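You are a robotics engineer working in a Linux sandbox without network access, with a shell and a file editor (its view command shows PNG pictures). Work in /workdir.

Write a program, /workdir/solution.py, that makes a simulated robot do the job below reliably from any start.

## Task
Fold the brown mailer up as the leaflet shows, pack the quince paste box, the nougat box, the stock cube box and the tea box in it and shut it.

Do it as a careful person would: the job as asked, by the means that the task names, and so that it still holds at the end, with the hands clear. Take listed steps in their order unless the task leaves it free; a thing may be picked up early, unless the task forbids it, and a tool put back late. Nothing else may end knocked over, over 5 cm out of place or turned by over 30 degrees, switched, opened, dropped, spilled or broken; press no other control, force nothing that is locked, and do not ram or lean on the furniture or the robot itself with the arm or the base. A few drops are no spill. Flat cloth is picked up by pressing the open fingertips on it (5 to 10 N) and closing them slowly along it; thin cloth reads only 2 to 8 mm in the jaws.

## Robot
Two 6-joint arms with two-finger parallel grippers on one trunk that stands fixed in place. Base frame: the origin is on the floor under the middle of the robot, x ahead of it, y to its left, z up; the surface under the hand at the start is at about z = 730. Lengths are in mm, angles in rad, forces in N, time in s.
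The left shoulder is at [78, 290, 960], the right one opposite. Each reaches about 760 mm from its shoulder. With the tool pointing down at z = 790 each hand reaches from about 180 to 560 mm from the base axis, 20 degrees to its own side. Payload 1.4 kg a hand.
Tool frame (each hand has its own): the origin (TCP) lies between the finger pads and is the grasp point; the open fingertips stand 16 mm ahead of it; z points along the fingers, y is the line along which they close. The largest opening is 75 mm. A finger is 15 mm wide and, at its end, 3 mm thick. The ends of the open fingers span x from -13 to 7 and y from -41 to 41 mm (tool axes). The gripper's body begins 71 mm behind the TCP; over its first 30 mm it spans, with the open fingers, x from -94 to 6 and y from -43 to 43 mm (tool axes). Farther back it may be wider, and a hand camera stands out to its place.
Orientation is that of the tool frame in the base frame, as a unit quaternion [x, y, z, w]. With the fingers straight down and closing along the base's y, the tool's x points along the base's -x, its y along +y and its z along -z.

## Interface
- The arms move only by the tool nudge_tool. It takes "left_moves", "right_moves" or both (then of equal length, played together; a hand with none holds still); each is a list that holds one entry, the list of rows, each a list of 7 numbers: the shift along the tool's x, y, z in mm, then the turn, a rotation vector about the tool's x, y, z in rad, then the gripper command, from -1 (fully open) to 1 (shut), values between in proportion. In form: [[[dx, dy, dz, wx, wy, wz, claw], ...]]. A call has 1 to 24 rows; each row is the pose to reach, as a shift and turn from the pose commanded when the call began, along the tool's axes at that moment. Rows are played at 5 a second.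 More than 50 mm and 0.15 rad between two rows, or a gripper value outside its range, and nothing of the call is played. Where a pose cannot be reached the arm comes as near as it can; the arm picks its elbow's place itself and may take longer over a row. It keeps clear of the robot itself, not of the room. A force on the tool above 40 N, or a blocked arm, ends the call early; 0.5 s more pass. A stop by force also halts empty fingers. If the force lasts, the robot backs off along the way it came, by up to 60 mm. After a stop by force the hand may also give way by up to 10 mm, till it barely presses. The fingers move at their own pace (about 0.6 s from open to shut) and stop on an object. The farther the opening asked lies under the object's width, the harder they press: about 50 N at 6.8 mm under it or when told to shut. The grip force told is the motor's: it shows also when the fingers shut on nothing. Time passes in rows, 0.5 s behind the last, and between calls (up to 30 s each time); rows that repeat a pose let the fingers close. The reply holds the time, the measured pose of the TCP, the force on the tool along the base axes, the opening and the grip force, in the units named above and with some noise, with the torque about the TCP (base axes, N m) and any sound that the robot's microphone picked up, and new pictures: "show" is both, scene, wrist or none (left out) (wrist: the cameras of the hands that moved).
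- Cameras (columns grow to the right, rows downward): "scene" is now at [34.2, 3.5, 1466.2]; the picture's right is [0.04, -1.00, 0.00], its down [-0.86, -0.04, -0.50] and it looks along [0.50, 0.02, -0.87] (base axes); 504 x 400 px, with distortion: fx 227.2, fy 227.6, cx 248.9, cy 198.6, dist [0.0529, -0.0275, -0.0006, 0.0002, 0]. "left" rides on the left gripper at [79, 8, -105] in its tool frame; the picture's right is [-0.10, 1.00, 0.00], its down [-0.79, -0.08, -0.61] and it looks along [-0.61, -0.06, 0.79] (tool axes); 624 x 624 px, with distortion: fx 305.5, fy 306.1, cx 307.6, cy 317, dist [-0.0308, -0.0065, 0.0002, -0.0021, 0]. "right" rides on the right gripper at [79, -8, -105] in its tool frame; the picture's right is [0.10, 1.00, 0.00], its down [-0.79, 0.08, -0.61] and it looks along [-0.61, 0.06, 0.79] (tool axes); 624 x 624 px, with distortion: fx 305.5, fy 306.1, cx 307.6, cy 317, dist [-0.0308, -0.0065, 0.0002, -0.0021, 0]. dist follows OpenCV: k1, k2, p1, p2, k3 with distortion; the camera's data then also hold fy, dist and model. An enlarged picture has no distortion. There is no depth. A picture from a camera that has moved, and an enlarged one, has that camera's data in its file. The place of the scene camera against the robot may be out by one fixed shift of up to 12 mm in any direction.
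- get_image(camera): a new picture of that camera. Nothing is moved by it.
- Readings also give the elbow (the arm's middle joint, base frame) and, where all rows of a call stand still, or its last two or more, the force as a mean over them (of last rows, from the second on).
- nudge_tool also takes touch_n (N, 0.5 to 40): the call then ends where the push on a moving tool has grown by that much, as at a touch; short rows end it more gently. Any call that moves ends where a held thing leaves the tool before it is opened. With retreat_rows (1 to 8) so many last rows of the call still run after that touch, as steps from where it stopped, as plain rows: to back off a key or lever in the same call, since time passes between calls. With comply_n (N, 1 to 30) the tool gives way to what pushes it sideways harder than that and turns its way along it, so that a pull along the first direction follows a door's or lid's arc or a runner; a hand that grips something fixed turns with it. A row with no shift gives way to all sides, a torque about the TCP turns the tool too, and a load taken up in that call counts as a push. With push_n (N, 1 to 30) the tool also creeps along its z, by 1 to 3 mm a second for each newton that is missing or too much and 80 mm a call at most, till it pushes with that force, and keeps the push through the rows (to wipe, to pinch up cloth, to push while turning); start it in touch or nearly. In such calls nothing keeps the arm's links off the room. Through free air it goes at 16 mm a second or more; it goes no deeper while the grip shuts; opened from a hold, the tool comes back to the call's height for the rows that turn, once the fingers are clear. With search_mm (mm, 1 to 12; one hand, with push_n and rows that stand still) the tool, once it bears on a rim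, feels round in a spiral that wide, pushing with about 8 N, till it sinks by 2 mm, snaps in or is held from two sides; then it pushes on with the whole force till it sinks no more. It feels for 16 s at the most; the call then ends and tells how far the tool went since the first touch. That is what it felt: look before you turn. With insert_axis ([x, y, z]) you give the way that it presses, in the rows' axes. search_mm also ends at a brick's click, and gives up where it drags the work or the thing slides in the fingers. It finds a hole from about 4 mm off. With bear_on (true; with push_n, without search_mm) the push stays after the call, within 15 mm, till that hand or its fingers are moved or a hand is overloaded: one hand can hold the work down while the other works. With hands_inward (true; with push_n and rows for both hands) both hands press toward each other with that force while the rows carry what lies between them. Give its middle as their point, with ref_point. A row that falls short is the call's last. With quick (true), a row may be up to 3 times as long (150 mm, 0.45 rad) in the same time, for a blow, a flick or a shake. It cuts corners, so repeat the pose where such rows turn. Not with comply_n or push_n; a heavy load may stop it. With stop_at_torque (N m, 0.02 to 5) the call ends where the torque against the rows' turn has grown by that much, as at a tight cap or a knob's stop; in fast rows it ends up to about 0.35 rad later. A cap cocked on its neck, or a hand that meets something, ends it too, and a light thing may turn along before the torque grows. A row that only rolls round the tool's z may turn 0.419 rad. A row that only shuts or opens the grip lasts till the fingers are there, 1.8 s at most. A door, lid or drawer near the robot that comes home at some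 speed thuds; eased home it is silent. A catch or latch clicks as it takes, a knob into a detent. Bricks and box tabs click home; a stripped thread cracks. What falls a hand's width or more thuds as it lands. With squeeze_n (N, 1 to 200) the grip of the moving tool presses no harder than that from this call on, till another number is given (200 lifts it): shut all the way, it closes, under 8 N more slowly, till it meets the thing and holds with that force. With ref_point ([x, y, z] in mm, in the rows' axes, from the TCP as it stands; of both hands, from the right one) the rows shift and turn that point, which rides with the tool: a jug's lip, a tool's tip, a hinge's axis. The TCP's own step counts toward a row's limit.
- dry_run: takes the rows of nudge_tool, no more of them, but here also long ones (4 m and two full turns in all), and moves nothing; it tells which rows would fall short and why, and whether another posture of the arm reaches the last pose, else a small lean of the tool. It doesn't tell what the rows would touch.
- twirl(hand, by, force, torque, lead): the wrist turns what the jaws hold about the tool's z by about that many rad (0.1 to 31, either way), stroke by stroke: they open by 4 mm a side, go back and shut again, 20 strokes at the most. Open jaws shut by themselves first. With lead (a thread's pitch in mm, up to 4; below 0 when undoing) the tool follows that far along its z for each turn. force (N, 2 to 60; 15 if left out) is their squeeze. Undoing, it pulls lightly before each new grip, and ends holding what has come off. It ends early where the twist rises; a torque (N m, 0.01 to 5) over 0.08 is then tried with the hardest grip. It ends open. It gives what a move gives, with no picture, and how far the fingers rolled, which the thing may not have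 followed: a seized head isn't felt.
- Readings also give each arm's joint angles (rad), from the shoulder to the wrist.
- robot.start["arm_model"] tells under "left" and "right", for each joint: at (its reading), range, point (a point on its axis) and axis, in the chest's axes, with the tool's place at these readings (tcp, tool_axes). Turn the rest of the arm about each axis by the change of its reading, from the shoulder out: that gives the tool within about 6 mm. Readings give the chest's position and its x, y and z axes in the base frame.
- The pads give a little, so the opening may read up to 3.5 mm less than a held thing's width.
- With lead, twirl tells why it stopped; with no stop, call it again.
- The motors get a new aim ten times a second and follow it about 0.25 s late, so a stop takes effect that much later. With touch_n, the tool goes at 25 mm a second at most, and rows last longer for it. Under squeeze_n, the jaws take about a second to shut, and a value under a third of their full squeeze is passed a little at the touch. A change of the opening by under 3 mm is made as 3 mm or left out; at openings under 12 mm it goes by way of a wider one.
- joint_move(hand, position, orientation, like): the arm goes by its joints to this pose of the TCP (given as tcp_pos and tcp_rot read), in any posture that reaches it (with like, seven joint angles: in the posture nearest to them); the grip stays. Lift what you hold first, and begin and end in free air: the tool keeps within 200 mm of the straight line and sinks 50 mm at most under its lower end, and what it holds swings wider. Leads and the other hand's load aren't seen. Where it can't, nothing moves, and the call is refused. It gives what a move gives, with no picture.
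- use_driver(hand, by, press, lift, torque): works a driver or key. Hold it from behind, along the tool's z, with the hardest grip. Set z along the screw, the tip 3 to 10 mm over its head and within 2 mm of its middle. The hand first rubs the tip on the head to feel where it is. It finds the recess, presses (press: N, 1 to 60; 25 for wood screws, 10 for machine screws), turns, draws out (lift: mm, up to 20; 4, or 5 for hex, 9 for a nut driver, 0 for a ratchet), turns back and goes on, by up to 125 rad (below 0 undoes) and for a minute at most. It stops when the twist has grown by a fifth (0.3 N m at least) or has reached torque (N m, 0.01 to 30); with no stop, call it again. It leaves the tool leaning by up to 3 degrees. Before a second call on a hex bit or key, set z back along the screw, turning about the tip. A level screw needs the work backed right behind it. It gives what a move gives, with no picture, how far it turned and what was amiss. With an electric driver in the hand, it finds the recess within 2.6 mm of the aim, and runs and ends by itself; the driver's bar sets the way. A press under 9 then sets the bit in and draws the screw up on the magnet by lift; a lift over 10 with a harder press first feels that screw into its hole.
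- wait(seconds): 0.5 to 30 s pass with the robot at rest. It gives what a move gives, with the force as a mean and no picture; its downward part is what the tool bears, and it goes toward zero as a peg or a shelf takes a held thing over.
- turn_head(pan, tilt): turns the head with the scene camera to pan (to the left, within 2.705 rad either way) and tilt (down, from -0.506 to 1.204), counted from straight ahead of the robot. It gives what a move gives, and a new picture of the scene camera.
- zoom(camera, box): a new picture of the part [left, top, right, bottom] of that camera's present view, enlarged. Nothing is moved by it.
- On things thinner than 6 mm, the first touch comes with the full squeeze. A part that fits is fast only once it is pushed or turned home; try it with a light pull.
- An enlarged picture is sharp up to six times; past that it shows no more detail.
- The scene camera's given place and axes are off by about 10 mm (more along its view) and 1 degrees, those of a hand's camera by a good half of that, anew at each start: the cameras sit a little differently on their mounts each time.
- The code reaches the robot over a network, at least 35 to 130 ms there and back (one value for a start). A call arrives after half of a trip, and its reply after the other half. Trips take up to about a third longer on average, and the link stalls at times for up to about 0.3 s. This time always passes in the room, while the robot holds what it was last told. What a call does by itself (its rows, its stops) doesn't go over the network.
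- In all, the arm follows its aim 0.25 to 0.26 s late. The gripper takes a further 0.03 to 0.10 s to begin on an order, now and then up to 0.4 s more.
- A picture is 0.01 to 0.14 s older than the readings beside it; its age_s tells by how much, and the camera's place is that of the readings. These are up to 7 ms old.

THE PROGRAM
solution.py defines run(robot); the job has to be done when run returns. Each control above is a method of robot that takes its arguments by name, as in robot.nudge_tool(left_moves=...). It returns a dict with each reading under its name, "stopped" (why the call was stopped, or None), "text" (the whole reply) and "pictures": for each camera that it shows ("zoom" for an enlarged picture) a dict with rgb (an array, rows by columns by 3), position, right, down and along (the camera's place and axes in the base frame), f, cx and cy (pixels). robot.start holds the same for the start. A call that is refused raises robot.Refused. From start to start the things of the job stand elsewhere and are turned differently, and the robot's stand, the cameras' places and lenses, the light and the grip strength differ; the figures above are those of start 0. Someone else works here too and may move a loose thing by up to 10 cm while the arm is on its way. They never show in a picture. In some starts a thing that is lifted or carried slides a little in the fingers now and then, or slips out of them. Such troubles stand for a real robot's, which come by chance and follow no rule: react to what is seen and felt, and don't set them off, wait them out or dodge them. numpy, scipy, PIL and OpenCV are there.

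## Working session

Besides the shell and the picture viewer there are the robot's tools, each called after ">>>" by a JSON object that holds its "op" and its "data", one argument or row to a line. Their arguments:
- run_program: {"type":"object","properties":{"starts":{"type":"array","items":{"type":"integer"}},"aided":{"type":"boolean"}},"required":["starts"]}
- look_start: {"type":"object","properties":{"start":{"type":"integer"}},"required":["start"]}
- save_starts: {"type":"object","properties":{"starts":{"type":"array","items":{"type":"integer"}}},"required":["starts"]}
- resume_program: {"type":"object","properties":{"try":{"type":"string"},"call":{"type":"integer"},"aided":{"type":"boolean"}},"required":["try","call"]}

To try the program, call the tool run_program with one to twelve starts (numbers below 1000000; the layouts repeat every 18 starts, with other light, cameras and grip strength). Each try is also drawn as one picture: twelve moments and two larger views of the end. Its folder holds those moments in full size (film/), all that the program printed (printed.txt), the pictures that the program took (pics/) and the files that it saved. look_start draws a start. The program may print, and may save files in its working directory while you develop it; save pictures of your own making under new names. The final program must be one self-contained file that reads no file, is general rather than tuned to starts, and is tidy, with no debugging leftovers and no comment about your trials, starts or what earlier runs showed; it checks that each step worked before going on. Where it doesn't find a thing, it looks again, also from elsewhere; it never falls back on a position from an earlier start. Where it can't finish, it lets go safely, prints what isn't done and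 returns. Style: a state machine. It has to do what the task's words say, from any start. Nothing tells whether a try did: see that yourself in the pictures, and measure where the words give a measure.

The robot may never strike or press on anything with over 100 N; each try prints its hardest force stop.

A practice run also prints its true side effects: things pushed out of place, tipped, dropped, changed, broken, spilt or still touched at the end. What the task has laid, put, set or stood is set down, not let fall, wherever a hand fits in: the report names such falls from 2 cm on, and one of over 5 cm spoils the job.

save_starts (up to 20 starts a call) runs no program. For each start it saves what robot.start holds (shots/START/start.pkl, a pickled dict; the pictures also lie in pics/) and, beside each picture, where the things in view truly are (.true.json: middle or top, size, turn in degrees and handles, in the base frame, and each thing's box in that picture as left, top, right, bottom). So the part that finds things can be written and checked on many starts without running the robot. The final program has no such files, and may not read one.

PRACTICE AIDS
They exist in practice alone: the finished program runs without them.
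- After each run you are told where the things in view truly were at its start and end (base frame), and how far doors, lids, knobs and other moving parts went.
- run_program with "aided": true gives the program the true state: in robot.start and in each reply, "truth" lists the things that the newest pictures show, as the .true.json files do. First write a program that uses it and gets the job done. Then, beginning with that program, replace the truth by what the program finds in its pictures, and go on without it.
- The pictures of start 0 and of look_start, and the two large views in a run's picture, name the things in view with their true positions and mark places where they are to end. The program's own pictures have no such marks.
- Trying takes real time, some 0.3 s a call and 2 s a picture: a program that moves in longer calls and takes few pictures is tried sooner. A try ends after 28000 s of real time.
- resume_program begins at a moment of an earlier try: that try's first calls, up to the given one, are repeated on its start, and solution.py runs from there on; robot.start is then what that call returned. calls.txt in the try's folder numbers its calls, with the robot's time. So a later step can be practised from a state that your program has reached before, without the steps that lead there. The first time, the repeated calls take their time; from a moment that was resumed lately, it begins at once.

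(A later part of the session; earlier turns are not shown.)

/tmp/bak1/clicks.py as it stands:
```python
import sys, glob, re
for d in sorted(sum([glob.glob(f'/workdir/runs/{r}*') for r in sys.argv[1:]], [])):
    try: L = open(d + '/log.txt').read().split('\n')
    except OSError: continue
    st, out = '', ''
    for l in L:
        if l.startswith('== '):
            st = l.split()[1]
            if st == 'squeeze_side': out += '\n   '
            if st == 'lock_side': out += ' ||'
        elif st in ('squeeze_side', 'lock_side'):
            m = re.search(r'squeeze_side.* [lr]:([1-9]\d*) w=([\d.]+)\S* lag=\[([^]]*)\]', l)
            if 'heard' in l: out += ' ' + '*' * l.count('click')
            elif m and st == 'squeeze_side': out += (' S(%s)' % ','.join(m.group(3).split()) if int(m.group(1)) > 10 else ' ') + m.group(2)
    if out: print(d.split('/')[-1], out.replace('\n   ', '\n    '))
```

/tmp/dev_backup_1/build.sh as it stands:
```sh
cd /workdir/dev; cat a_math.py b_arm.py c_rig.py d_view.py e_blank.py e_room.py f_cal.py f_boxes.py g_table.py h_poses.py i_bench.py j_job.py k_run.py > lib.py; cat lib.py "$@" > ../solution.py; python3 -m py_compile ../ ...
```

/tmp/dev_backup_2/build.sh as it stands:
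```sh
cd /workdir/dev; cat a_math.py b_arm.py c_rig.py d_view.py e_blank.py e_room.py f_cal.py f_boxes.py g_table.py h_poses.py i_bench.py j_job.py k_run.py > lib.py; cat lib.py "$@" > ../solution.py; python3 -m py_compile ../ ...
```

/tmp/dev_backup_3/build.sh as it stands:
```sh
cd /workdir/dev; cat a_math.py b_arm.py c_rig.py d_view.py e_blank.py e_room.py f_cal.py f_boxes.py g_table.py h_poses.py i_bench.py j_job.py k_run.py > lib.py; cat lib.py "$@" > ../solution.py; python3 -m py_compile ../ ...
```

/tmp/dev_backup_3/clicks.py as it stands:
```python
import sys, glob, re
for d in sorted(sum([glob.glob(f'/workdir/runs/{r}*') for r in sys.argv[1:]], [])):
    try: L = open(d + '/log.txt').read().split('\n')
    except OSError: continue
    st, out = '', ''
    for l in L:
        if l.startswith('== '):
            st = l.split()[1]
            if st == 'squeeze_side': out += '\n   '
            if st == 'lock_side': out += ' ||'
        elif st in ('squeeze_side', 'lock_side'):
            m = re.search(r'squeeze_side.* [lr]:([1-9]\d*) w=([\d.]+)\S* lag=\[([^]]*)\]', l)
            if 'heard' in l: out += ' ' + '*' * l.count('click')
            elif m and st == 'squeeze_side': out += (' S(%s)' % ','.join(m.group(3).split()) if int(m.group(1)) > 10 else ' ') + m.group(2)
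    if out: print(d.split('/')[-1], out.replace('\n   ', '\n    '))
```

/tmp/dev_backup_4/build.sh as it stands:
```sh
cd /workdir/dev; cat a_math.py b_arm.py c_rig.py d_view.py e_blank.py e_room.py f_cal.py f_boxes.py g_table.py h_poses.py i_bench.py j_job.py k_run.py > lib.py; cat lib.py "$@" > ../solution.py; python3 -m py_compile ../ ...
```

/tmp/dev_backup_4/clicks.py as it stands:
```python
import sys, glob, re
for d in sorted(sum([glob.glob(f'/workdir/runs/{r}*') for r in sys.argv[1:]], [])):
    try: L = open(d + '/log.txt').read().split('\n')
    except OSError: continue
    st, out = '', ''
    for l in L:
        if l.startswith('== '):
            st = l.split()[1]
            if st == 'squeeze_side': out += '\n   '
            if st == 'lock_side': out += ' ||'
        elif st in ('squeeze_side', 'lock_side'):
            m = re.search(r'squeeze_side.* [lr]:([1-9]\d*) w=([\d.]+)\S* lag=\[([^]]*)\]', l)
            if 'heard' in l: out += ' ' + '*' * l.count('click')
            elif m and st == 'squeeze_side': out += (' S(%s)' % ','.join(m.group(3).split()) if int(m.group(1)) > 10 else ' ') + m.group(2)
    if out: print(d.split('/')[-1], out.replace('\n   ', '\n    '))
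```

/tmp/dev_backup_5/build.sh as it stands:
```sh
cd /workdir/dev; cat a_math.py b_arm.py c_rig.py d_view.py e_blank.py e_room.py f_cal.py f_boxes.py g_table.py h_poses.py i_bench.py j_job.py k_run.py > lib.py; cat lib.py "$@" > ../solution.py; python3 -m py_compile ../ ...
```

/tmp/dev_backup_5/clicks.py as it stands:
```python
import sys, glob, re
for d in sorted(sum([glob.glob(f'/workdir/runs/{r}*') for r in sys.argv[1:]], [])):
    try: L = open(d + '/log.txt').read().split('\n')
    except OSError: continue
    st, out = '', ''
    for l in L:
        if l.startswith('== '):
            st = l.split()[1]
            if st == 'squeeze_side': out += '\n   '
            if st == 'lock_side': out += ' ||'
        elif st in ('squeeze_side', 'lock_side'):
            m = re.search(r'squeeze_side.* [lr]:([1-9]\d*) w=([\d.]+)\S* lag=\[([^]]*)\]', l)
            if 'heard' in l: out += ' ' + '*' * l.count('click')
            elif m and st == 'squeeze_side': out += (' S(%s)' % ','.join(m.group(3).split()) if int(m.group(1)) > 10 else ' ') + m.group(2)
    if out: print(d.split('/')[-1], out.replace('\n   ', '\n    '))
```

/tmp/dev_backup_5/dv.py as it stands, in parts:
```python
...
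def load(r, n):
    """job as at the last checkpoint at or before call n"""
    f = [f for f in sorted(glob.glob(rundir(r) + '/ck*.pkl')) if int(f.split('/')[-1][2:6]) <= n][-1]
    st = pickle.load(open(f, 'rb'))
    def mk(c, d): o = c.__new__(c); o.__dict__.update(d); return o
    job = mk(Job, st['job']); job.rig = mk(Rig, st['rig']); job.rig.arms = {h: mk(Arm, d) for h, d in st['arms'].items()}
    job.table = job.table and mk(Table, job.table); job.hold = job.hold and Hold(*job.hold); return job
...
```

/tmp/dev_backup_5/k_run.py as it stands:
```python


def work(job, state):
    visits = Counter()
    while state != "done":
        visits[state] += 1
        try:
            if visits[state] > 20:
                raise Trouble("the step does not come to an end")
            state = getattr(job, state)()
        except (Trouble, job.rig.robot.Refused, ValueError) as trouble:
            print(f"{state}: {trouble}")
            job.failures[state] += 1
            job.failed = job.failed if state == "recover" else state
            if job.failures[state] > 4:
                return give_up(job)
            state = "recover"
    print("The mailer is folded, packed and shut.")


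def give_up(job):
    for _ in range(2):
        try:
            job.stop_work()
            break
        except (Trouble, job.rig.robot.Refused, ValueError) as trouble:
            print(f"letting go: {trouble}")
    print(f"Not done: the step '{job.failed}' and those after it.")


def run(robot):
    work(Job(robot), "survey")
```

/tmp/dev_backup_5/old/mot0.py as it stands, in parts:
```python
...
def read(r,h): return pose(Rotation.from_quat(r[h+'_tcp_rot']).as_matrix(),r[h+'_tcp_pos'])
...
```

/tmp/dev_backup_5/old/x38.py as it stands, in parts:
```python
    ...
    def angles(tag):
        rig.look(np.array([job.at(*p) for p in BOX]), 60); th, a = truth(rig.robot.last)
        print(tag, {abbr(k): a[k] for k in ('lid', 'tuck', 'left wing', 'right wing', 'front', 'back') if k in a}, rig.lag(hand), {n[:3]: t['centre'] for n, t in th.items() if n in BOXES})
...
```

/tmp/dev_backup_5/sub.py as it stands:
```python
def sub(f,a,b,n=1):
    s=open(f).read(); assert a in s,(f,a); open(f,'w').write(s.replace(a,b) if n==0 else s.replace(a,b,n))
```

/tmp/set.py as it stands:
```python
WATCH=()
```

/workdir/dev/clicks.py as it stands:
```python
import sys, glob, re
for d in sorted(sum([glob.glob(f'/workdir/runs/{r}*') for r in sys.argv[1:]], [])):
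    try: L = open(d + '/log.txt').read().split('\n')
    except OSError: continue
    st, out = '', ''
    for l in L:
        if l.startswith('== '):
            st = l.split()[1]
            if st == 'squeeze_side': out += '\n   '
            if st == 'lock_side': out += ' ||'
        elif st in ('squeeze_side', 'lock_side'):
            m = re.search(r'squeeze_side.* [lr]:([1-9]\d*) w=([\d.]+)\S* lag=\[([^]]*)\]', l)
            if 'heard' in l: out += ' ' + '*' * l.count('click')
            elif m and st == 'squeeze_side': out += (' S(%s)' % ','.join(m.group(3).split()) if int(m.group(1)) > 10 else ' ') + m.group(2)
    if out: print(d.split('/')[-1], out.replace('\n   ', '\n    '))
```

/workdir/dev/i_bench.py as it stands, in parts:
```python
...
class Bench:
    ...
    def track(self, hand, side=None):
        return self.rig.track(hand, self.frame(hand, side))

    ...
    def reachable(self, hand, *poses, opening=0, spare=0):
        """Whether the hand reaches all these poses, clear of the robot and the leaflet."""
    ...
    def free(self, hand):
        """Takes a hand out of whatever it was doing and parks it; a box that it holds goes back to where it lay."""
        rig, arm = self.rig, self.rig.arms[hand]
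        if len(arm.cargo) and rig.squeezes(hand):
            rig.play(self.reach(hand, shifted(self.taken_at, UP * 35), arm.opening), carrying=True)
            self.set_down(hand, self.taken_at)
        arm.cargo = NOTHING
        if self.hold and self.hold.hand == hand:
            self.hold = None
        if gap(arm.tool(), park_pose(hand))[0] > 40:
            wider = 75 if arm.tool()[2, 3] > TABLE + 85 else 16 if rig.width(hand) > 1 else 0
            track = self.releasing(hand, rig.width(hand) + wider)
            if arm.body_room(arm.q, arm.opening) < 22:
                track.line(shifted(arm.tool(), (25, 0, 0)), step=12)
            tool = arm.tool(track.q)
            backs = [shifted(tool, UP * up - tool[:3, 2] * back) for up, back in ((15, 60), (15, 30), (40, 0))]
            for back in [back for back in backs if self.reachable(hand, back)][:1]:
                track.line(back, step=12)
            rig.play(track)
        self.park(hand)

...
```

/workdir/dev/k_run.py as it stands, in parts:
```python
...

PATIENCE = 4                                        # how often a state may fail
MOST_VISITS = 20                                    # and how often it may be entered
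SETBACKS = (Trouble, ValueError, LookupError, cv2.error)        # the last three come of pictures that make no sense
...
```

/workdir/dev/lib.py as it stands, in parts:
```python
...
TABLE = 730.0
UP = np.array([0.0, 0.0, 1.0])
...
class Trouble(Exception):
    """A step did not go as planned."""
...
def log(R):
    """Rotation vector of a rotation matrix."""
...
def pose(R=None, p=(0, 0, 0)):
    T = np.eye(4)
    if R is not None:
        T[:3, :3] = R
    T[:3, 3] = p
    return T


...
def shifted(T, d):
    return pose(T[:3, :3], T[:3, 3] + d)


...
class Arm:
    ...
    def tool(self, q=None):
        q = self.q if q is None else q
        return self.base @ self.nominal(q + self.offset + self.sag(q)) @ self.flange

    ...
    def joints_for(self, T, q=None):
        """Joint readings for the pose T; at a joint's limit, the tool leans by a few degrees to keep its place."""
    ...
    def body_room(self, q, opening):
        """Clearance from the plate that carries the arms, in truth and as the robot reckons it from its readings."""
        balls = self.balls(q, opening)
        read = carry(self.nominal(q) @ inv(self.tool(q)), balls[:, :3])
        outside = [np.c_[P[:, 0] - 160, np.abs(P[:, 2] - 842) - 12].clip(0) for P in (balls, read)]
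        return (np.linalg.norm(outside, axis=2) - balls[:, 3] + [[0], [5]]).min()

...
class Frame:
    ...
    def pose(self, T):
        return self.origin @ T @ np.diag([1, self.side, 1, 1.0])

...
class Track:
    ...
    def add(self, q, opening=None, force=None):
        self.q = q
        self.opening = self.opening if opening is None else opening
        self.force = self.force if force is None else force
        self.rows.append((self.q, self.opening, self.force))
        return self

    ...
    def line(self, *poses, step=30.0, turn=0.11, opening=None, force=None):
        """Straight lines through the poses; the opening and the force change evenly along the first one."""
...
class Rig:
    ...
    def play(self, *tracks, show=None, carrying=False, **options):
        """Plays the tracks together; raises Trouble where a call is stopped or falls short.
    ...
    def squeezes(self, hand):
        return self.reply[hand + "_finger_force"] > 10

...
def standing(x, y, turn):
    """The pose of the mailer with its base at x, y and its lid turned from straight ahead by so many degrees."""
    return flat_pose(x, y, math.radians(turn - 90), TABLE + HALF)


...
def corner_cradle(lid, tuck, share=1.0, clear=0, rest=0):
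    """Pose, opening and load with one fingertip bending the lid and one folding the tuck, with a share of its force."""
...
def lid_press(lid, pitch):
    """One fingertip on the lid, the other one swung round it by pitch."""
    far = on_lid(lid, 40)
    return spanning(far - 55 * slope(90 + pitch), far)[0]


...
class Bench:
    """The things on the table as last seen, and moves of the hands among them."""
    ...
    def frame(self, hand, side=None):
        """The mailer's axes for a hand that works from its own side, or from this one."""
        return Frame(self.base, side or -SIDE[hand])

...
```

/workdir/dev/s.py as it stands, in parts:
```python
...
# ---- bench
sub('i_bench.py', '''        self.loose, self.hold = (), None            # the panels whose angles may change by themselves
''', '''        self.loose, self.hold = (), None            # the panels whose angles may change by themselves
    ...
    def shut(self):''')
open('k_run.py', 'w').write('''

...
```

```bash
cd /workdir/dev; python3 clicks.py 189 182 | cut -c1-170; for s in 243 247; do echo "--- $s"; awk '/== squeeze_side/{n++} n==1{print} /== ears/{if(n==1) exit}' ../runs/189_start$s/log.txt | grep "squeeze_side\|heard\|lock_side l" | sed -E 's/[lr]:0 w=2\.[0-9]\/[0-9]* (lag=\[[^]]*\]) F=\[[^]]*\]/H/' | cut -c1-100 | head -14; done; grep -h "END" ../runs/1[5-8]*/log.txt | grep -o "[LR]top=[0-9]*" | sort | uniq -c
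```

```text
182_start232 
     24.0 16.0 ** S(-4,-7,-10)11.6 29.6 ||
     23.2 21.8 S(-6,-1,5)20.4 S(5,-4,3)18.8 11.6 ** S(8,-3,2)12.4 30.4 ||
182_start233 
     24.2 14.7 ** S(-3,-6,-4)11.7 29.8 ||
     24.3 21.1 S(5,-4,-10)11.4 ** S(14,-7,-11)13.1 30.1 ||
182_start234 
     24.1 16.7 ** S(-7,-11,-7)12.6 29.6 ||
     25.2 21.1 S(-4,-3,4)20.1 S(1,-4,4)16.8 10.9 ** S(7,-4,1)12.2 30.3 ||
182_start235 
     23.5 17.8 ** S(7,-7,-8)12.5 29.5 ||
     25.2 21.5 S(3,-5,-1)18.8 ** S(-8,-6,-12)12.8 29.8 ||
182_start236 
     25.1 10.6 ** S(0,-8,-5)11.4 30.4 ||
     25.1 18.1 ** S(-8,-6,-10)12.0 29.8 ||
182_start237 
     23.5 15.1 ** S(-5,-8,0)12.4 30.5 ||
     23.8 20.8 S(-4,-3,4)17.8 ** S(7,-4,-4)12.7 29.7 ||
182_start238 
     24.1 19.8 S(4,-3,2)15.5 ** S(-3,-4,-3)11.5 30.2 ||
     24.1 20.5 S(-1,-2,5)18.0 ** S(9,-3,-3)13.0 29.9 ||
189_start240 
     24.2 16.5 ** S(3,-6,-3)11.8 29.7 ||
     24.4 20.2 S(3,-2,5)17.8 S(-7,-4,3)12.3 11.5 ** S(-6,-2,1)12.2 30.2 ||
189_start241 
     24.1 10.7 ** S(0,-7,-5)11.3 30.2 ||
     24.6 21.2 ** S(-13,-10,-11)13.3 30.2 ||
189_start242 
     24.4 10.7 S(2,-9,1)10.4 ** S(-3,-9,-5)11.5 30.3 ||
     24.4 18.9 ** S(8,-7,-10)12.2 30.0 ||
189_start243 
     25.4 13.7 ** S(0,-8,0)11.3 30.0 ||
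     25.0 20.3 S(-4,-2,7)20.3 S(3,-2,8)18.7 10.9 ** S(8,-2,7)11.7 29.6 ||
189_start244 
     25.2 10.7 ** S(-1,-5,-7)11.5 29.6 ||
     24.4 18.5 ** S(11,-9,-6)12.9 30.0 ||
189_start245 
     24.4 11.5 ** S(1,-7,1)11.5 30.4 ||
     23.7 21.2 S(3,-4,5)19.3 S(-6,-5,3)15.9 11.5 ** S(-9,-5,2)12.4 30.4 ||
189_start246 
     23.6 16.7 ** S(6,-5,-6)12.7 29.6 ||
     24.4 20.8 S(-1,-7,-11)10.8 ** S(-9,-9,-12)12.1 30.1 ||
189_start247 
     24.6 10.7 ** S(-1,-7,0)11.3 30.4 ||
     24.4 20.0 ** S(13,-9,-12)13.0 30.2 ||
189_start248 
     24.1 17.4 ** S(6,-10,-14)11.5 30.5 ||
     23.8 19.9 S(5,2,7)18.8 S(-1,-1,7)17.6 10.6 ** S(-7,-1,7)11.8 29.7 ||
--- 243
== squeeze_side call 173 t=333 cpu=19
[174]   squeeze_side l:4 w=25.4/2 lag=[ -1 -11  -3] F=[-1 -1  1] H
[175]   squeeze_side l:10 w=13.7/17 lag=[ 4 -6  1] F=[-3 -5  2] H
   <176> heard: click, click
[176]   squeeze_side l:17 w=11.3/18 lag=[ 0 -8  0] F=[-3 -2  2] H
[177]   squeeze_side l:5 w=30.0/0 lag=[-1 -2 -1] F=[ 2  3 -1] H
[183]   lock_side l:4 w=0.0/39 lag=[1 0 2] F=[ 0 -1  2] H
[184]   lock_side l:8 w=0.0/39 lag=[ 0 -4  1] F=[-2 -4 10] H
[185]   lock_side l:12 w=0.0/39 lag=[-2  1 -3] F=[-1 -1 -1] H
[186]   lock_side l:4 w=0.0/40 lag=[1 5 2] F=[0 0 2] H
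[187]   lock_side l:8 w=0.0/39 lag=[-1 -6  1] F=[-1 -1  9] H
[188]   lock_side l:12 w=0.0/39 lag=[-5 -5 -8] F=[ 0  0 -1] H
[189]   lock_side l:4 w=0.0/39 lag=[-2 -3 -4] F=[-2 -1  0] H
[190]   lock_side l:8 w=0.0/40 lag=[ 2 -4 -1] F=[ 0 -1  8] H
--- 247
== squeeze_side call 163 t=327 cpu=15
[164]   squeeze_side l:4 w=24.6/2 lag=[ -1 -11  -3] F=[-3 -3  1] H
[165]   squeeze_side l:10 w=10.7/19 lag=[ 2 -5  2] F=[-4 -7  3] H
   <166> heard: click, click
[166]   squeeze_side l:17 w=11.3/17 lag=[-1 -7  0] F=[-1 -2  2] H
[167]   squeeze_side l:5 w=30.4/0 lag=[ 0 -1 -2] F=[ 3  3 -1] H
[173]   lock_side l:4 w=0.0/39 lag=[0 0 1] F=[0 0 1] H
[174]   lock_side l:8 w=0.0/39 lag=[ 2 -3  0] F=[ 0 -1  9] H
[175]   lock_side l:12 w=0.0/39 lag=[-2  0 -3] F=[-1 -1 -1] H
[176]   lock_side l:4 w=0.0/40 lag=[1 5 3] F=[0 1 0] H
[177]   lock_side l:8 w=0.0/39 lag=[-2 -6  0] F=[-1 -2  9] H
[178]   lock_side l:12 w=0.0/39 lag=[-4 -6 -6] F=[ 0  0 -2] H
[179]   lock_side l:4 w=0.0/40 lag=[-1 -2  0] F=[-1  0  2] H
[180]   lock_side l:8 w=0.0/39 lag=[ 1 -5 -2] F=[-1 -1  7] H
      1 Ltop=87
      1 Ltop=88
      1 Ltop=89
      1 Ltop=90
      5 Ltop=91
     35 Ltop=92
      5 Ltop=93
      1 Rtop=3
      1 Rtop=36
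      2 Rtop=69
      2 Rtop=88
      1 Rtop=89
      1 Rtop=90
      3 Rtop=91
     33 Rtop=92
      6 Rtop=93
      1 Rtop=94
```

```bash
cd /workdir/dev; cat > t2.py <<'E'
import glob,re
for d in sorted(sum([glob.glob(f'/workdir/runs/{r}_*') for r in (179,182,189)],[])):
    L=open(d+'/log.txt').read().split('\n'); out=''; st=''
    for l in L:
        if l.startswith('== '):
            st=l.split()[1]
            if st=='lock_side': out+=' ||'
        elif st=='lock_side':
            m=re.search(r'lock_side.* [lr]:([1-9]\d*) w=0\S* lag=\[([^]]*)\] F=\[([^]]*)\]',l)
            if m and m.group(1) in('8','7','9'): out+=' %s/%s'%(m.group(2).split()[2],m.group(3).split()[2])
            elif m and int(m.group(1))>9: out+='(%s)'%m.group(2).split()[2]
    e=[l for l in L if ' END' in l]
    print(d[-3:],out, re.findall('[LR]top=\d+',e[0]) if e else '')
E
python3 t2.py 2>/dev/null; grep -n "def side_top" -A4 h_poses.py
```

```text
220  || 2/9(-3) 2/10(-3) 1/9(-4) -12/2 || 1/8(-1) 1/11(-5) 0/10(-5) -2/8 ['Ltop=92', 'Rtop=92']
221  || 0/10(-6) 0/8(-1) 0/9(-2) -1/11(-6) -14/2 || 0/8(-1) -1/9(-4) 0/11(-5) -1/10(-5) -13/2 ['Ltop=92', 'Rtop=92']
222  || 1/11(-2) 2/11(-9) 0/9(-5) -14/2 || 1/8(0) 1/9(-2) 0/12(-6) -2/7 ['Ltop=92', 'Rtop=92']
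223  || 1/10(-5) 1/9(-6) 0/9(-6) -11/1 || 0/8(-3) 0/9(-4) 0/10(-3) -13/3 ['Ltop=92', 'Rtop=92']
224  || 1/9(-3) 1/10(-8) -1/9(-1) -12/2 || 1/8(-2) 1/9(-4) 1/9(-2) -1/9 ['Ltop=92', 'Rtop=92']
229  || 0/10(-2) 0/8(-4) 0/9(-4) -1/9(-7) -12/2 || 0/8(0) 0/8(-3) 0/10(-3) 0/8(-4) -11/2 ['Ltop=92', 'Rtop=94']
228  []
232  || 0/10(-3) 1/9(-3) 0/12(-6) -2/10 || 1/9(0) 1/8(-2) 1/9(-4) -11/2 ['Ltop=90', 'Rtop=92']
233  || 2/10(-3) 2/10(-4) -12/3 || 2/8(-2) 1/10(-2) 1/10(-4) -11/2 ['Ltop=91', 'Rtop=92']
234  || 1/8(-2) 1/10(-3) 0/10(-1) -13/3 || 0/8(-4) 0/9(-3) -1/9(-4) -3/8 ['Ltop=92', 'Rtop=92']
235  || 1/8(-4) 1/8(-4) 0/10(-6) -11/2 || 2/8(-2) 2/8(-3) -12/3 ['Ltop=92', 'Rtop=91']
236  || 1/9(-3) 1/10(-4) 0/10(-5) -2/9 || 0/8(0) 0/11(-3) 0/8(-4) -2/9 ['Ltop=93', 'Rtop=91']
237  || 0/9(-3) 0/11(-7) 0/10(-7) -15/2 || 1/9(-2) 1/9(-3) -1/8 ['Ltop=92', 'Rtop=91']
238  || 2/9(-1) 1/10(-3) 1/11(-8) -12/2 || 1/7(-1) 1/9(-4) 0/8(0) -11/2 ['Ltop=92', 'Rtop=92']
240  || 1/10(-5) 1/10(-7) 1/9(-4) -1/8 || 0/8(-2) 1/8(-3) 0/7(-3) -2/7 ['Ltop=92', 'Rtop=92']
241  || 1/9(-5) 0/10(-3) 0/9(-4) -13/2 || 1/8(-1) 0/9(-2) 0/9(-3) -2/8 ['Ltop=92', 'Rtop=92']
242  || 1/8(-3) 0/11(-5) -2/8 || 1/8(-2) 1/9(-3) 1/10(-4) -2/8 ['Ltop=91', 'Rtop=92']
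243  || 1/10(-3) 1/9(-8) -1/8 || 0/8(0) 1/9(-7) 0/8(-4) -1/11(-4) -13/2 ['Ltop=88', 'Rtop=92']
244  || 0/10(-6) 0/9(-4) -2/10 || 0/9(-2) 0/8(-2) 0/10(-5) -3/8 ['Ltop=92', 'Rtop=92']
245  || 1/10(-2) 1/10(-4) 0/9(-4) -2/10 || 1/7(-1) 0/9(-4) 0/9(-5) -2/6 ['Ltop=92', 'Rtop=92']
246  || 0/9(-3) 0/8(-3) 0/10(-6) -1/9(-2) -12/2 || 1/10(-2) 1/12(-4) 0/10(-4) -1/8 ['Ltop=92', 'Rtop=92']
247  || 0/9(-3) 0/9(-6) -2/7 || 0/7(-1) 0/9(-3) 0/10(-4) -10/2 ['Ltop=87', 'Rtop=93']
248  || 0/8(-3) 0/8(-4) 0/8(-4) -1/10(-20) || -1/7(0) -1/9(-5) -1/9(-2) -3/7 ['Ltop=92', 'Rtop=93']
126:def side_top(u, w):
127-    """The shut fingertips over the double wall."""
128-    return touching(from_side(90, 27), TIP, (u, 0, w))
129-
130-
```

```bash
cd /workdir/dev; ls ../runs/187_start235/*.pkl | grep ck; cat > /tmp/y.py <<'E'

_restore = restore
def restore(robot, path):
    job, st = _restore(robot, path)
    job.failed = 'crease'; job.failures['crease'] = 1; job.angles['lid'] = -1
    return job, 'recover'
E
echo "RESUME='/workdir/runs/187_start235/ck0363_shut.pkl'" > /tmp/set.py; sh build.sh z_dev.py /tmp/set.py /tmp/y.py
```

```text
../runs/187_start235/ck0357_crease.pkl
../runs/187_start235/ck0363_shut.pkl
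```

>>> {"op": "resume_program", "data": {
  "try": "187_start235",
  "call": 363,
  "aided": true
}}

```text
start 235: the program ran to its end; ended at 848 s after 30 calls; force stops 0; side effects: none; picture: runs/190_start235/film.png
truly, at the start (base frame, mm): brown mailer middle [349.0, -27.0, 731.0], turned -55.0 degrees; quince paste box middle [424.0, 272.0, 739.0], turned -38.0 degrees; brown mailer inside top [353.0, -24.0, 733.0], turned -55.0 degrees; nougat box middle [302.0, -346.0, 739.0], turned -103.0 degrees; stock cube box middle [314.0, 303.0, 739.0], turned 126.0 degrees; tea box middle [489.0, -282.0, 739.0], turned 179.0 degrees; brown mailer left back ear middle [348.0, 119.0, 731.0], turned to 0.0 degrees (shut 90.0, open 0.0); brown mailer left outer wall middle [276.0, 77.0, 731.0], turned to -0.0 degrees (shut 90.0, open 0.0); brown mailer left wall top middle [257.0, 103.0, 731.0], turned to 0.0 degrees (shut 90.0, open 0.0); brown mailer left inner wall middle [239.0, 128.0, 731.0], turned to 0.0 degrees (shut 90.0, open 0.0); brown mailer left lid wing middle [425.0, 159.0, 731.0], turned to 0.0 degrees (shut 90.0, open 0.0); brown mailer left front ear middle [212.0, 22.0, 731.0], turned to -0.0 degrees (shut 90.0, open 0.0); brown mailer back wall middle [419.0, 23.0, 731.0], turned to -0.0 degrees (shut 90.0, open 0.0); brown mailer lid middle [487.0, 71.0, 731.0], turned to -0.0 degrees (shut 90.0, open 0.0); brown mailer right front ear middle [351.0, -173.0, 731.0], turned to -0.0 degrees (shut 90.0, open 0.0); brown mailer front wall middle [280.0, -76.0, 731.0], turned to 0.0 degrees (shut 90.0, open 0.0)
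truly, at the end (base frame, mm): brown mailer middle [407.0, 4.0, 731.0], turned -91.0 degrees; quince paste box middle [407.0, 38.0, 742.0], turned 0.0 degrees; brown mailer inside top [411.0, 4.0, 733.0], turned -91.0 degrees; nougat box middle [383.0, 7.0, 761.0], turned -93.0 degrees; stock cube box middle [434.0, 5.0, 761.0], turned -90.0 degrees; tea box middle [412.0, -29.0, 742.0], turned 179.0 degrees; brown mailer left wall top middle [408.0, 100.0, 788.0], turned to 92.3 degrees (shut 90.0, open 0.0); brown mailer left front ear middle [376.0, 100.0, 759.0], turned to 89.5 degrees (shut 90.0, open 0.0); brown mailer right wall top middle [405.0, -91.0, 788.0], turned to 91.5 degrees (shut 90.0, open 0.0); brown mailer left outer wall middle [408.0, 103.0, 760.0], turned to 89.5 degrees (shut 90.0, open 0.0); brown mailer right outer wall middle [405.0, -94.0, 760.0], turned to 89.5 degrees (shut 90.0, open 0.0); brown mailer left inner wall middle [408.0, 96.0, 760.0], turned to 86.9 degrees (shut 90.0, open 0.0); brown mailer left lid wing middle [408.0, 91.0, 765.0], turned to 89.9 degrees (shut 90.0, open 0.0); brown mailer right inner wall middle [405.0, -87.0, 760.0], turned to 87.8 degrees (shut 90.0, open 0.0); brown mailer right lid wing middle [405.0, -82.0, 765.0], turned to 91.2 degrees (shut 90.0, open 0.0)
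truly, parts that move: brown mailer left back ear turns from 90 (shut) to 0 (open) degrees: 0 at the start, 0 to 89.5 on the way, 89.5 at the end; brown mailer left outer wall turns from 90 (shut) to 0 (open) degrees: -0 at the start, -0 to 89.5 on the way, 89.5 at the end; brown mailer left wall top turns from 90 (shut) to 0 (open) degrees: 0 at the start, 0 to 92.4 on the way, 92.3 at the end; brown mailer left inner wall turns from 90 (shut) to 0 (open) degrees: 0 at the start, 0 to 86.9 on the way, 86.9 at the end; brown mailer left lid wing turns from 90 (shut) to 0 (open) degrees: 0 at the start, 0 to 90 on the way, 89.9 at the end; brown mailer left front ear turns from 90 (shut) to 0 (open) degrees: -0 at the start, -0 to 89.5 on the way, 89.5 at the end; brown mailer back wall turns from 90 (shut) to 0 (open) degrees: -0 at the start, -0 to 91.3 on the way, 91.3 at the end; brown mailer lid turns from 90 (shut) to 0 (open) degrees: -0 at the start, -2.7 to 91.1 on the way, 91.1 at the end
The mailer is folded, packed and shut.
```

```bash
cd /workdir/dev; d=$(ls -dt ../runs/*_start* | head -1); echo $d; grep -v agree $d/log.txt | sed -E 's/ (back|front|[LR][a-z]*)=[-0-9.]*//g' | cut -c1-200 | grep -v "shut r\|park" | head -50; ls ../runs/189_start244/ck* | grep pack; cat /tmp/x.py
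```

```text
../runs/190_start235
== recover call 363 t=0 cpu=0
[368]   free r:10 w=75.0/0 lag=[ 1  0 -3] F=[ 0 -2 -2]
[371]   locate [411.9  -0.4] turn -0.8 d=1.7 share=0.72  | true [412.0, 1.0, 731.0] -91.0 0
[372]   look_from r:17 w=75.0/0 lag=[-1 -2 -1] F=[0 0 0]
== crease call 373 t=802 cpu=3
[374]   approach r:17 w=46.0/0 lag=[-1  1  0] F=[-1  1  1]
[375]   locate [414.9  -0.4] turn -0.8 d=3.0 share=0.91  | true [412.0, 1.0, 731.0] -91.0 0 tuck=41
[377]   crease r:35 w=27.8/4 lag=[ 2 -9  5] F=[-1  0  8]
== shut call 377 t=816 cpu=4
[388]   press_down r:25 w=54.8/0 lag=[-4 -2 -3] F=[0 1 9]
[389]   press_down l:3 w=74.8/0 lag=[ 1 -1 -2] F=[0 0 0] r:11 w=55.0/0 lag=[-9 -3  1] F=[ 0  1 -2]
[391]   look_from r:7 w=75.0/0 lag=[ 2 -2 -2] F=[0 2 0]
[393] END [407.0, 4.0, 731.0] -91.0 0
time 847.2
../runs/189_start244/ck0230_pack.pkl
../runs/189_start244/ck0245_pack.pkl
../runs/189_start244/ck0260_pack.pkl
../runs/189_start244/ck0275_pack.pkl
../runs/189_start244/ck0298_pack.pkl
DROP = []          # [caller, test on the box's place in the mailer's axes (u, v, w) and base axes]
_fine = Rig.play
def dropping(rig, *tracks, **k):
    if DROP and k.get('carrying') and any(f.name == DROP[0] for f in traceback.extract_stack()):
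        t = tracks[0]; job = JOB[0]; rows = [(t.arm.q, t.arm.opening, t.arm.force)] + t.rows
        for i, s in itertools.product(range(1, len(rows)), np.linspace(0.1, 1, 10)):
            q = rows[i - 1][0] + s * (rows[i][0] - rows[i - 1][0]); p = carry(t.arm.tool(q), t.arm.cargo[:, :3].mean(0))
            if DROP[1](*carry(inv(job.base), p), p):
                note('path drop at', carry(inv(job.base), p), p, 'row', i, 'of', len(t.rows)); t.rows = t.rows[:i - 1]; t.add(q)
                t.hold(1).hold(4, 75); _fine(rig, t); DROP.clear(); raise Trouble('injected drop')
    return _fine(rig, *tracks, **k)
Rig.play = dropping
_say = say
def say(rig, tag=''):
    _say(rig, tag); th = truth(rig.robot.last)[0]; B = JOB[0].base
    if 'FAIL' in tag or 'END' in tag or STATE[0] in ('pack', 'rescue'):
        note('      boxes', ' '.join(f"{n.split()[0]}={carry(inv(B), th[n]['centre']).round().astype(int)}/{th[n].get('tilt')}/{(th[n].get('yaw') - turn_of(B) + 90) % 180:.0f}" for n in BOXES if n in th and np.linalg.norm(carry(inv(B), th[n]['centre'])) < 260))
_pack = Job.pack
def pack(job):
    if not DROP and job.next_box() != FIRST[0] and FIRST[0]: raise KeyboardInterrupt
    FIRST[0] = job.next_box(); return _pack(job)
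FIRST = [None]; Job.pack = pack
```

```bash
cd /workdir/dev; cat > /tmp/y.py <<'E'

_set_down = Bench.set_down; SEEN = set()
def set_down(job, hand, tool, *a):
    if traceback.extract_stack()[-2].name == 'lay_in' and job.in_work not in SEEN:
        SEEN.add(job.in_work)
        _set_down(job, hand, shifted(tool, UP * 4), *a); raise Trouble('injected early landing')
    return _set_down(job, hand, tool, *a)
Bench.set_down = set_down
E
echo "RESUME='/workdir/runs/189_start244/ck0230_pack.pkl'; STOP='wings'" > /tmp/set.py; sh build.sh z_dev.py /tmp/set.py /tmp/y.py
```

```text
(no output)
```

>>> {"op": "resume_program", "data": {
  "try": "189_start244",
  "call": 230,
  "aided": true
}}

```text
start 244: the program ran to its end; ended at 740 s after 158 calls; force stops 0; side effects: none; picture: runs/191_start244/film.png
truly, at the start (base frame, mm): brown mailer middle [442.0, 18.0, 731.0], turned -98.0 degrees; quince paste box middle [586.0, 232.0, 739.0], turned -3.0 degrees; brown mailer inside top [446.0, 17.0, 733.0], turned -98.0 degrees; nougat box middle [577.0, -325.0, 739.0], turned -43.0 degrees; stock cube box middle [462.0, 293.0, 739.0], turned 23.0 degrees; tea box middle [411.0, -419.0, 739.0], turned 159.0 degrees; brown mailer left front ear middle [374.0, 147.0, 731.0], turned to -0.0 degrees (shut 90.0, open 0.0); brown mailer front wall middle [358.0, 29.0, 731.0], turned to 0.0 degrees (shut 90.0, open 0.0); brown mailer left outer wall middle [458.0, 143.0, 731.0], turned to -0.0 degrees (shut 90.0, open 0.0); brown mailer left wall top middle [463.0, 175.0, 731.0], turned to 0.0 degrees (shut 90.0, open 0.0); brown mailer left inner wall middle [467.0, 206.0, 731.0], turned to 0.0 degrees (shut 90.0, open 0.0); brown mailer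 right front ear middle [343.0, -90.0, 731.0], turned to -0.0 degrees (shut 90.0, open 0.0); brown mailer right inner wall middle [417.0, -171.0, 731.0], turned to 0.0 degrees (shut 90.0, open 0.0); brown mailer right wall top middle [421.0, -140.0, 731.0], turned to 0.0 degrees (shut 90.0, open 0.0); brown mailer right outer wall middle [425.0, -108.0, 731.0], turned to -0.0 degrees (shut 90.0, open 0.0); brown mailer left back ear middle [540.0, 125.0, 731.0], turned to 0.0 degrees (shut 90.0, open 0.0)
truly, at the end (base frame, mm): brown mailer middle [424.0, 2.0, 731.0], turned -116.0 degrees; quince paste box middle [448.0, 29.0, 742.0], turned -26.0 degrees; brown mailer inside top [427.0, 0.0, 733.0], turned -116.0 degrees; nougat box middle [404.0, 16.0, 761.0], turned 64.0 degrees; stock cube box middle [447.0, -19.0, 761.0], turned -116.0 degrees; tea box middle [420.0, -35.0, 742.0], turned 154.0 degrees; brown mailer right lid wing middle [428.0, -121.0, 844.0], turned to -1.2 degrees (shut 90.0, open 0.0); brown mailer right wall top middle [382.0, -84.0, 788.0], turned to 92.6 degrees (shut 90.0, open 0.0); brown mailer right outer wall middle [380.0, -87.0, 760.0], turned to 89.5 degrees (shut 90.0, open 0.0)
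truly, parts that move: brown mailer left front ear turns from 90 (shut) to 0 (open) degrees: -0 at the start, -0 to 90.6 on the way, 89.5 at the end; brown mailer front wall turns from 90 (shut) to 0 (open) degrees: 0 at the start, -1.3 to 121.4 on the way, 89 at the end; brown mailer left outer wall turns from 90 (shut) to 0 (open) degrees: -0 at the start, -2.9 to 90.5 on the way, 89.5 at the end; brown mailer left wall top turns from 90 (shut) to 0 (open) degrees: 0 at the start, 0 to 94.1 on the way, 92.1 at the end; brown mailer left inner wall turns from 90 (shut) to 0 (open) degrees: 0 at the start, 0 to 110 on the way, 87.2 at the end; brown mailer right front ear turns from 90 (shut) to 0 (open) degrees: -0 at the start, -0 to 91.3 on the way, 89.5 at the end; brown mailer right inner wall turns from 90 (shut) to 0 (open) degrees: 0 at the start, 0 to 99.4 on the way, 86.7 at the end; brown mailer right wall top turns from 90 (shut) to 0 (open) degrees: 0 at the start, 0 to 98 on the way, 92.6 at the end
!! 240 pack injected early landing pack:2108,lay_in:2129,set_down:2617
pack: injected early landing
!! 277 pack injected early landing pack:2108,lay_in:2129,set_down:2617
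pack: injected early landing
!! 314 pack injected early landing pack:2108,lay_in:2129,set_down:2617
pack: injected early landing
!! 359 pack injected early landing pack:2108,lay_in:2129,set_down:2617
pack: injected early landing
```

```bash
cd /workdir/dev; d=$(ls -dt ../runs/*_start* | head -1); echo $d; grep -v agree $d/log.txt | sed -E 's/ (back|front|[LR][a-z]*)=[-0-9.]*//g' | cut -c1-140 | grep  "==\|!!\|free\|set_down\|FAIL\|locate\|<" | head -70
```

```text
../runs/191_start244
== pack call 230 t=0 cpu=0
[231]   locate [425.9  -1.6] turn 27.1 d=0.1 share=0.99 lid=0 | true [430.0, -3.0, 731.0] -62.0 0
[238]   locate [425.9  -1.6] turn 27.1 d=0.1 share=0.98 lid=0 | true [430.0, -3.0, 731.0] -62.0 0
[240]   set_down l:11 w=51.8/26 lag=[-1 -3 -2] F=[1 0 0]
!! pack Trouble('injected early landing') pack:2108,lay_in:2129,set_down:2617
[241] FAIL [430.0, -3.0, 731.0] -62.0 0
== recover call 241 t=489 cpu=2
[246]   free l:21 w=51.8/26 lag=[ 0 -6 -2] F=[ 0 -1  2]
[247]   set_down l:8 w=51.8/26 lag=[ 0 -4  0] F=[0 0 2]
[248]   free l:7 w=67.7/0 lag=[ 1 -2  0] F=[ 1  1 -1]
[250]   locate [417.9  -6. ] turn 28.9 d=9.3 share=1.00 lid=0 | true [422.0, -7.0, 731.0] -61.0 0
== rescue call 250 t=506 cpu=4
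== pack call 252 t=506 cpu=4
[253]   locate [418.  -6.] turn 28.9 d=0.1 share=0.99 lid=1 | true [422.0, -7.0, 731.0] -61.0 0
[260]   locate [418.  -6.] turn 28.9 d=0.1 share=0.99 lid=0 | true [422.0, -7.0, 731.0] -61.0 0
[262]   set_down l:12 w=51.8/26 lag=[-3 -1  3] F=[0 0 3]
[266]   locate [418.  -6.] turn 29.0 d=0.1 share=1.00 lid=1 | true [422.0, -7.0, 731.0] -61.0 0
== pack call 267 t=532 cpu=6
[268]   locate [418.  -6.] turn 28.9 d=0.1 share=0.99 lid=1 | true [422.0, -7.0, 731.0] -61.0 0
[275]   locate [418.  -6.] turn 28.9 d=0.1 share=1.00 lid=1 | true [422.0, -7.0, 731.0] -61.0 0
[277]   set_down r:11 w=52.2/24 lag=[-1 -2 -1] F=[0 1 1]
!! pack Trouble('injected early landing') pack:2108,lay_in:2129,set_down:2617
[278] FAIL [422.0, -7.0, 731.0] -61.0 0
== recover call 278 t=548 cpu=7
[282]   free r:21 w=52.2/24 lag=[ 1 -2  0] F=[-1  1  1]
[283]   set_down r:8 w=52.2/24 lag=[-1 -2 -1] F=[0 1 1]
[284]   free r:7 w=68.5/0 lag=[-1  0 -1] F=[ 2  2 -2]
[287]   locate [418.  -6.] turn 29.0 d=0.1 share=1.00 lid=1 | true [422.0, -7.0, 731.0] -61.0 0
== rescue call 287 t=564 cpu=8
== pack call 289 t=564 cpu=8
[290]   locate [418.   -5.9] turn 28.9 d=0.1 share=0.99 lid=1 | true [422.0, -7.0, 731.0] -61.0 0
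[297]   locate [418.  -6.] turn 28.9 d=0.1 share=0.99 lid=1 | true [422.0, -7.0, 731.0] -61.0 0
[299]   set_down r:11 w=52.2/25 lag=[-1 -1  0] F=[0 0 2]
[303]   locate [418.  -6.] turn 28.9 d=0.1 share=1.00 lid=1 | true [422.0, -7.0, 731.0] -61.0 0
== pack call 304 t=589 cpu=9
[305]   locate [418.   -5.9] turn 28.9 d=0.1 share=0.99 lid=1 | true [422.0, -7.0, 731.0] -61.0 0
[312]   locate [418.   -5.9] turn 28.9 d=0.0 share=0.97 lid=1 | true [422.0, -7.0, 731.0] -61.0 0
[314]   set_down l:10 w=49.6/26 lag=[-2 -2 -2] F=[0 1 1]
!! pack Trouble('injected early landing') pack:2108,lay_in:2129,set_down:2617
[315] FAIL [422.0, -7.0, 731.0] -61.0 0
== recover call 315 t=606 cpu=10
[320]   free l:24 w=49.6/26 lag=[-3 -1 -3] F=[1 1 0]
[321]   set_down l:8 w=49.6/26 lag=[-2 -2  0] F=[0 1 1]
[322]   free l:10 w=65.5/0 lag=[ 0 -1 -2] F=[ 1  2 -2]
[324]   locate [405.5  -8.4] turn 27.9 d=12.7 share=0.99 lid=1 | true [409.0, -10.0, 731.0] -62.0 0
== rescue call 324 t=624 cpu=12
== pack call 326 t=624 cpu=12
[327]   locate [405.6  -8.4] turn 27.9 d=0.0 share=0.99 lid=1 | true [409.0, -10.0, 731.0] -62.0 0
[334]   locate [405.5  -8.4] turn 27.9 d=0.0 share=0.98 lid=1 | true [409.0, -10.0, 731.0] -62.0 0
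[336]   set_down l:10 w=49.6/26 lag=[-1 -1  0] F=[ 1 -1  2]
[340]   locate [410.5  -7.4] turn 29.7 d=5.3 share=0.99 lid=1 | true [414.0, -9.0, 731.0] -60.0 0
== pack call 341 t=654 cpu=14
[342]   locate [410.6  -7.4] turn 29.7 d=0.1 share=1.00 lid=1 | true [414.0, -9.0, 731.0] -60.0 0
[346]   locate [410.6  -7.4] turn 29.7 d=0.0 share=1.00 lid=1 | true [414.0, -9.0, 731.0] -60.0 0
[352]   locate [420.3   2.9] turn -26.6 d=5.5 share=0.97 lid=1 | true [424.0, 1.0, 731.0] -116.0 0
[357]   locate [420.4   2.9] turn -26.7 d=0.1 share=0.93 lid=1 | true [424.0, 1.0, 731.0] -116.0 0
[359]   set_down r:16 w=35.5/24 lag=[ 3 -1 -2] F=[1 0 1]
!! pack Trouble('injected early landing') pack:2108,lay_in:2129,set_down:2617
[360] FAIL [424.0, 1.0, 731.0] -116.0 0
== recover call 360 t=693 cpu=15
[365]   free r:27 w=35.5/24 lag=[ 1 -3 -1] F=[0 1 1]
[366]   set_down r:8 w=35.5/23 lag=[ 2 -2 -1] F=[ 0 -1  1]
[367]   free r:10 w=51.4/0 lag=[ 0 -1 -2] F=[ 0  3 -1]
[370]   locate [420.3   2.9] turn -26.6 d=0.0 share=0.97 lid=1 | true [424.0, 1.0, 731.0] -116.0 0
== rescue call 370 t=712 cpu=17
== pack call 372 t=712 cpu=18
[373]   locate [420.3   2.9] turn -26.7 d=0.1 share=0.97 lid=1 | true [424.0, 1.0, 731.0] -116.0 0
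[380]   locate [420.4   2.9] turn -26.7 d=0.1 share=0.94 lid=1 | true [424.0, 1.0, 731.0] -116.0 0
[382]   set_down r:16 w=35.5/25 lag=[ 3 -2  1] F=[ 2 -2  1]
[386]   locate [419.9   3.1] turn -26.8 d=0.4 share=0.98 lid=1 | true [424.0, 2.0, 731.0] -116.0 0
```

```bash
cd /workdir/dev; cat > /tmp/e.py <<'E'
from sub import sub
sub('i_bench.py', '''        if len(arm.cargo) and rig.squeezes(hand):
''', '''        if len(arm.cargo) and rig.squeezes(hand):
            raised = shifted(arm.tool(), UP * max(0, TABLE + 92 - arm.tool()[2, 3]))
            if self.locked and self.reachable(hand, raised):
                rig.play(rig.track(hand).line(raised, step=12), carrying=True)
''')
sub('i_bench.py', '''            if self.locked and self.reachable(hand, raised):''', '''            if self.reachable(hand, raised):''')
sub('k_run.py', 'PATIENCE = 4 ', 'PATIENCE = 6 ')
sub('k_run.py', 'MOST_VISITS = 20 ', 'MOST_VISITS = 24 ')
E
PYTHONPATH=. python3 /tmp/e.py; cd ../runs; for d in $(ls -d 1[2-9]*_start* | sort -V); do if [ -f $d/ck0000_survey.pkl ] || { [ ! -f $d/log.txt ] && [ -f $d/printed.txt ] && [ $(wc -l < $d/calls.txt) -gt 300 ]; }; then echo "$d $(grep -v '^!!' $d/printed.txt | sed -E 's/a move was cut short: stopped in row [0-9]+//; s/the commanded.*//; s/The mailer is folded, packed and shut./OK/' | cut -c1-60 | uniq | head -3 | tr '\n' '|')"; fi; done | grep -v " OK|$" | tail -30; echo; for d in $(ls -d 1[2-9]*_start*); do [ $(wc -l < $d/calls.txt) -gt 300 ] && grep -q "folded, packed" $d/printed.txt && echo $d; done | wc -l
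```

```text
135_start31 clear: the tea box is not between the fingers|clear: the step does not come to an end|Not done: the step 'clear' and those after it.|
135_start35 lift: the base has not risen|lift: the mailer is not seen as it should be|Not done: the step 'lift' and those after it.|
137_start49 clear:  (left hand): the held thing left the tool; |OK|
137_start57 squeeze_side: the fingers are not astride the right side wal|pack:  (left hand): the held thing left the tool; |OK|
137_start58 clear:  (left hand): the held thing left the tool; |walls: a move was cut short: out of reach, approached as far|recover: a move was cut short: out of reach, approached as f|
142_start75 squeeze_side: the left side wall has sprung back|OK|
142_start84 squeeze_side: the right side wall has sprung back|pack:  (left hand): the held thing left the tool; |OK|
142_start86 squeeze_side: the right side wall has sprung back|Not done: the step 'squeeze_side' and those after it.|
149_start80 clear:  (left hand): the held thing left the tool; |OK|
149_start81 tuck: the right hand cannot reach [434. -16. 902.]|tuck: the right hand cannot reach [433. -16. 902.]|OK|
149_start104 squeeze_side: the left side wall has sprung back|OK|
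151_start200 clear:  (left hand): the held thing left the tool; |OK|
151_start204 pack:  (left hand): the held thing left the tool; |OK|
155_start212 pack:  (left hand): the held thing left the tool; |OK|
156_start210 
170_start210 pack:  (left hand): the held thing left the tool; |OK|
170_start216 squeeze_side: the fingers are not astride the right side wal|OK|
170_start217 clear:  (left hand): the held thing left the tool; |OK|
180_start226 clear: the nougat box is not where it was seen|OK|
180_start228 clear:  (right hand): the held thing left the tool; |OK|
181_start226 clear: the nougat box is not where it was seen|
182_start228 clear: the box has landed on something|recover: the box has landed on something|letting go: the box has landed on something|
182_start235 shut: the lid does not stay shut|catch_lid: the right hand cannot reach [324. -16. 909.]|catch_lid: the right hand cannot reach [321. -17. 909.]|
189_start240 pack:  (left hand): the held thing left the tool; |pack:  (right hand): the held thing left the tool; |OK|

76
```

```bash
cd /workdir/dev; echo "WATCH=()" > /tmp/set.py; sh build.sh; cat dv.py; cat > t2.py <<'E'
from dv import *
job = load('182_start235', 391)
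for lid,tuck in ((53,80),(62,80),(62,95),(62,45),(35,80)):
  out=''
  for x in (420,405,395,385,375,365,350):
    for turn in (-6,6):
        job.base = standing(x, 0, turn); F = job.frame('right'); arm = job.rig.arms['right']
        steps = [(lid, a, np.interp(a, (tuck, 132), (0, 1)), np.interp(lid + a, (105, 135), (12, 0)), lid) for a in np.linspace(tuck - 15, 132, 12)]
        poses = [shifted(corner_cradle(*steps[0])[0], UP*35)] + [corner_cradle(*s)[0] for s in steps] + [corner_cradle(70,a)[0] for a in (127,98)] + [lid_press(l,p) for l,p in ((72,68),(79,95),(90,100))]
        bad=[]
        for i,T in enumerate(poses):
            try: q=arm.joints_for(F.pose(T)); 
            except Trouble: bad.append(i); continue
            if arm.body_room(q,45)<18: bad.append(-i)
        out+=f' {x}/{turn}:{bad}' if bad else ''
  print(lid,tuck,out)
E
python3 t2.py
```

```text
"""offline helpers"""
from lib import *
import pickle, glob, json, os
from PIL import Image
np.set_printoptions(precision=2, suppress=True, linewidth=190)
def rundir(r): return glob.glob(f'/workdir/runs/{r}*')[0]
def load(r, n):
    """job as at the last checkpoint at or before call n"""
    f = [f for f in sorted(glob.glob(rundir(r) + '/ck*.pkl')) if int(f.split('/')[-1][2:6]) <= n][-1]
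    st = pickle.load(open(f, 'rb'))
    def mk(c, d): o = c.__new__(c); o.__dict__.update(d); return o
    job = mk(Job, st['job']); job.rig = mk(Rig, st['rig']); job.rig.arms = {h: mk(Arm, d) for h, d in st['arms'].items()}
    job.table = job.table and mk(Table, job.table); job.hold = job.hold and Hold(*job.hold); return job
def show(ims, cols=3, w=480):
    S = [cv2.resize(np.asarray(i) if np.ndim(i) == 3 else np.dstack([(255 * np.asarray(i, float).clip(0, 1)).astype('u1')] * 3), (w, int(w * .8)), interpolation=cv2.INTER_AREA) for i in ims]; cols = min(cols, len(S)); S += [S[0] * 0] * (-len(S) % cols)
    Image.fromarray(np.vstack([np.hstack(S[i:i + cols]) for i in range(0, len(S), cols)])).save('/tmp/m.png')
def pic(r, name):
    f = rundir(r) + '/pics/' + name; j = json.load(open(f + '.json')); j['rgb'] = np.array(Image.open(f + '.png').convert('RGB')); return j
def view(r, n):
    d = pickle.load(open(rundir(r) + f'/v{n:04d}.pkl', 'rb')); return View(dict(d['lens'], rgb=cv2.imdecode(d['png'], 1)), d['camera'], d['balls'])
53 80 
62 80 
62 95 
62 45 
35 80 
```

```bash
cd /workdir/dev; sh build.sh; cp ../solution.py /tmp/v2_final.py; python3 /tmp/unused.py; awk 'length>120' ../solution.py; wc -l ../solution.py; grep -n -i "truth\|open(\|pickle\|debug\|trial\|start [0-9]\|TODO\|print(" ../solution.py; python3 -m pyflakes ../solution.py 2>/dev/null; sed -n 1,32p ../solution.py
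```

```text
unused def run
2488 ../solution.py
270:        """Clearance from the plate that carries the arms, in truth and as the robot reckons it from its readings."""
2466:            print(f"{state}: {trouble}")
2473:    print("The mailer is folded, packed and shut.")
2483:            print(f"letting go: {trouble}")
2484:    print(f"Stopped at the step '{job.failed}'. Not done: {', '.join(job.undone())}.")
"""Folds the brown mailer, packs the four small boxes in it and shuts it.

The job is a state machine (class Job, driven by work()). The mailer is followed as a model of hinged panels that is
fitted to the pictures; the soft arms are calibrated on the flat mailer and exert force by aiming past their goals.
Lengths are in mm and forces in N; poses are 4 x 4 matrices in the base frame unless said otherwise."""
import functools
import itertools
import math
import re
from collections import Counter, namedtuple

import cv2
import numpy as np
from scipy.ndimage import map_coordinates
from scipy.optimize import least_squares
from scipy.spatial.transform import Rotation

TABLE = 730.0
UP = np.array([0.0, 0.0, 1.0])
DOWN = np.diag([-1.0, 1.0, -1.0])
SIDE = {"left": 1, "right": -1}
OTHER = {"left": "right", "right": "left"}


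class Trouble(Exception):
    """A step did not go as planned."""


# ---------------------------------------------------------------- geometry

def unit(v):
    v = np.asarray(v, float)
```

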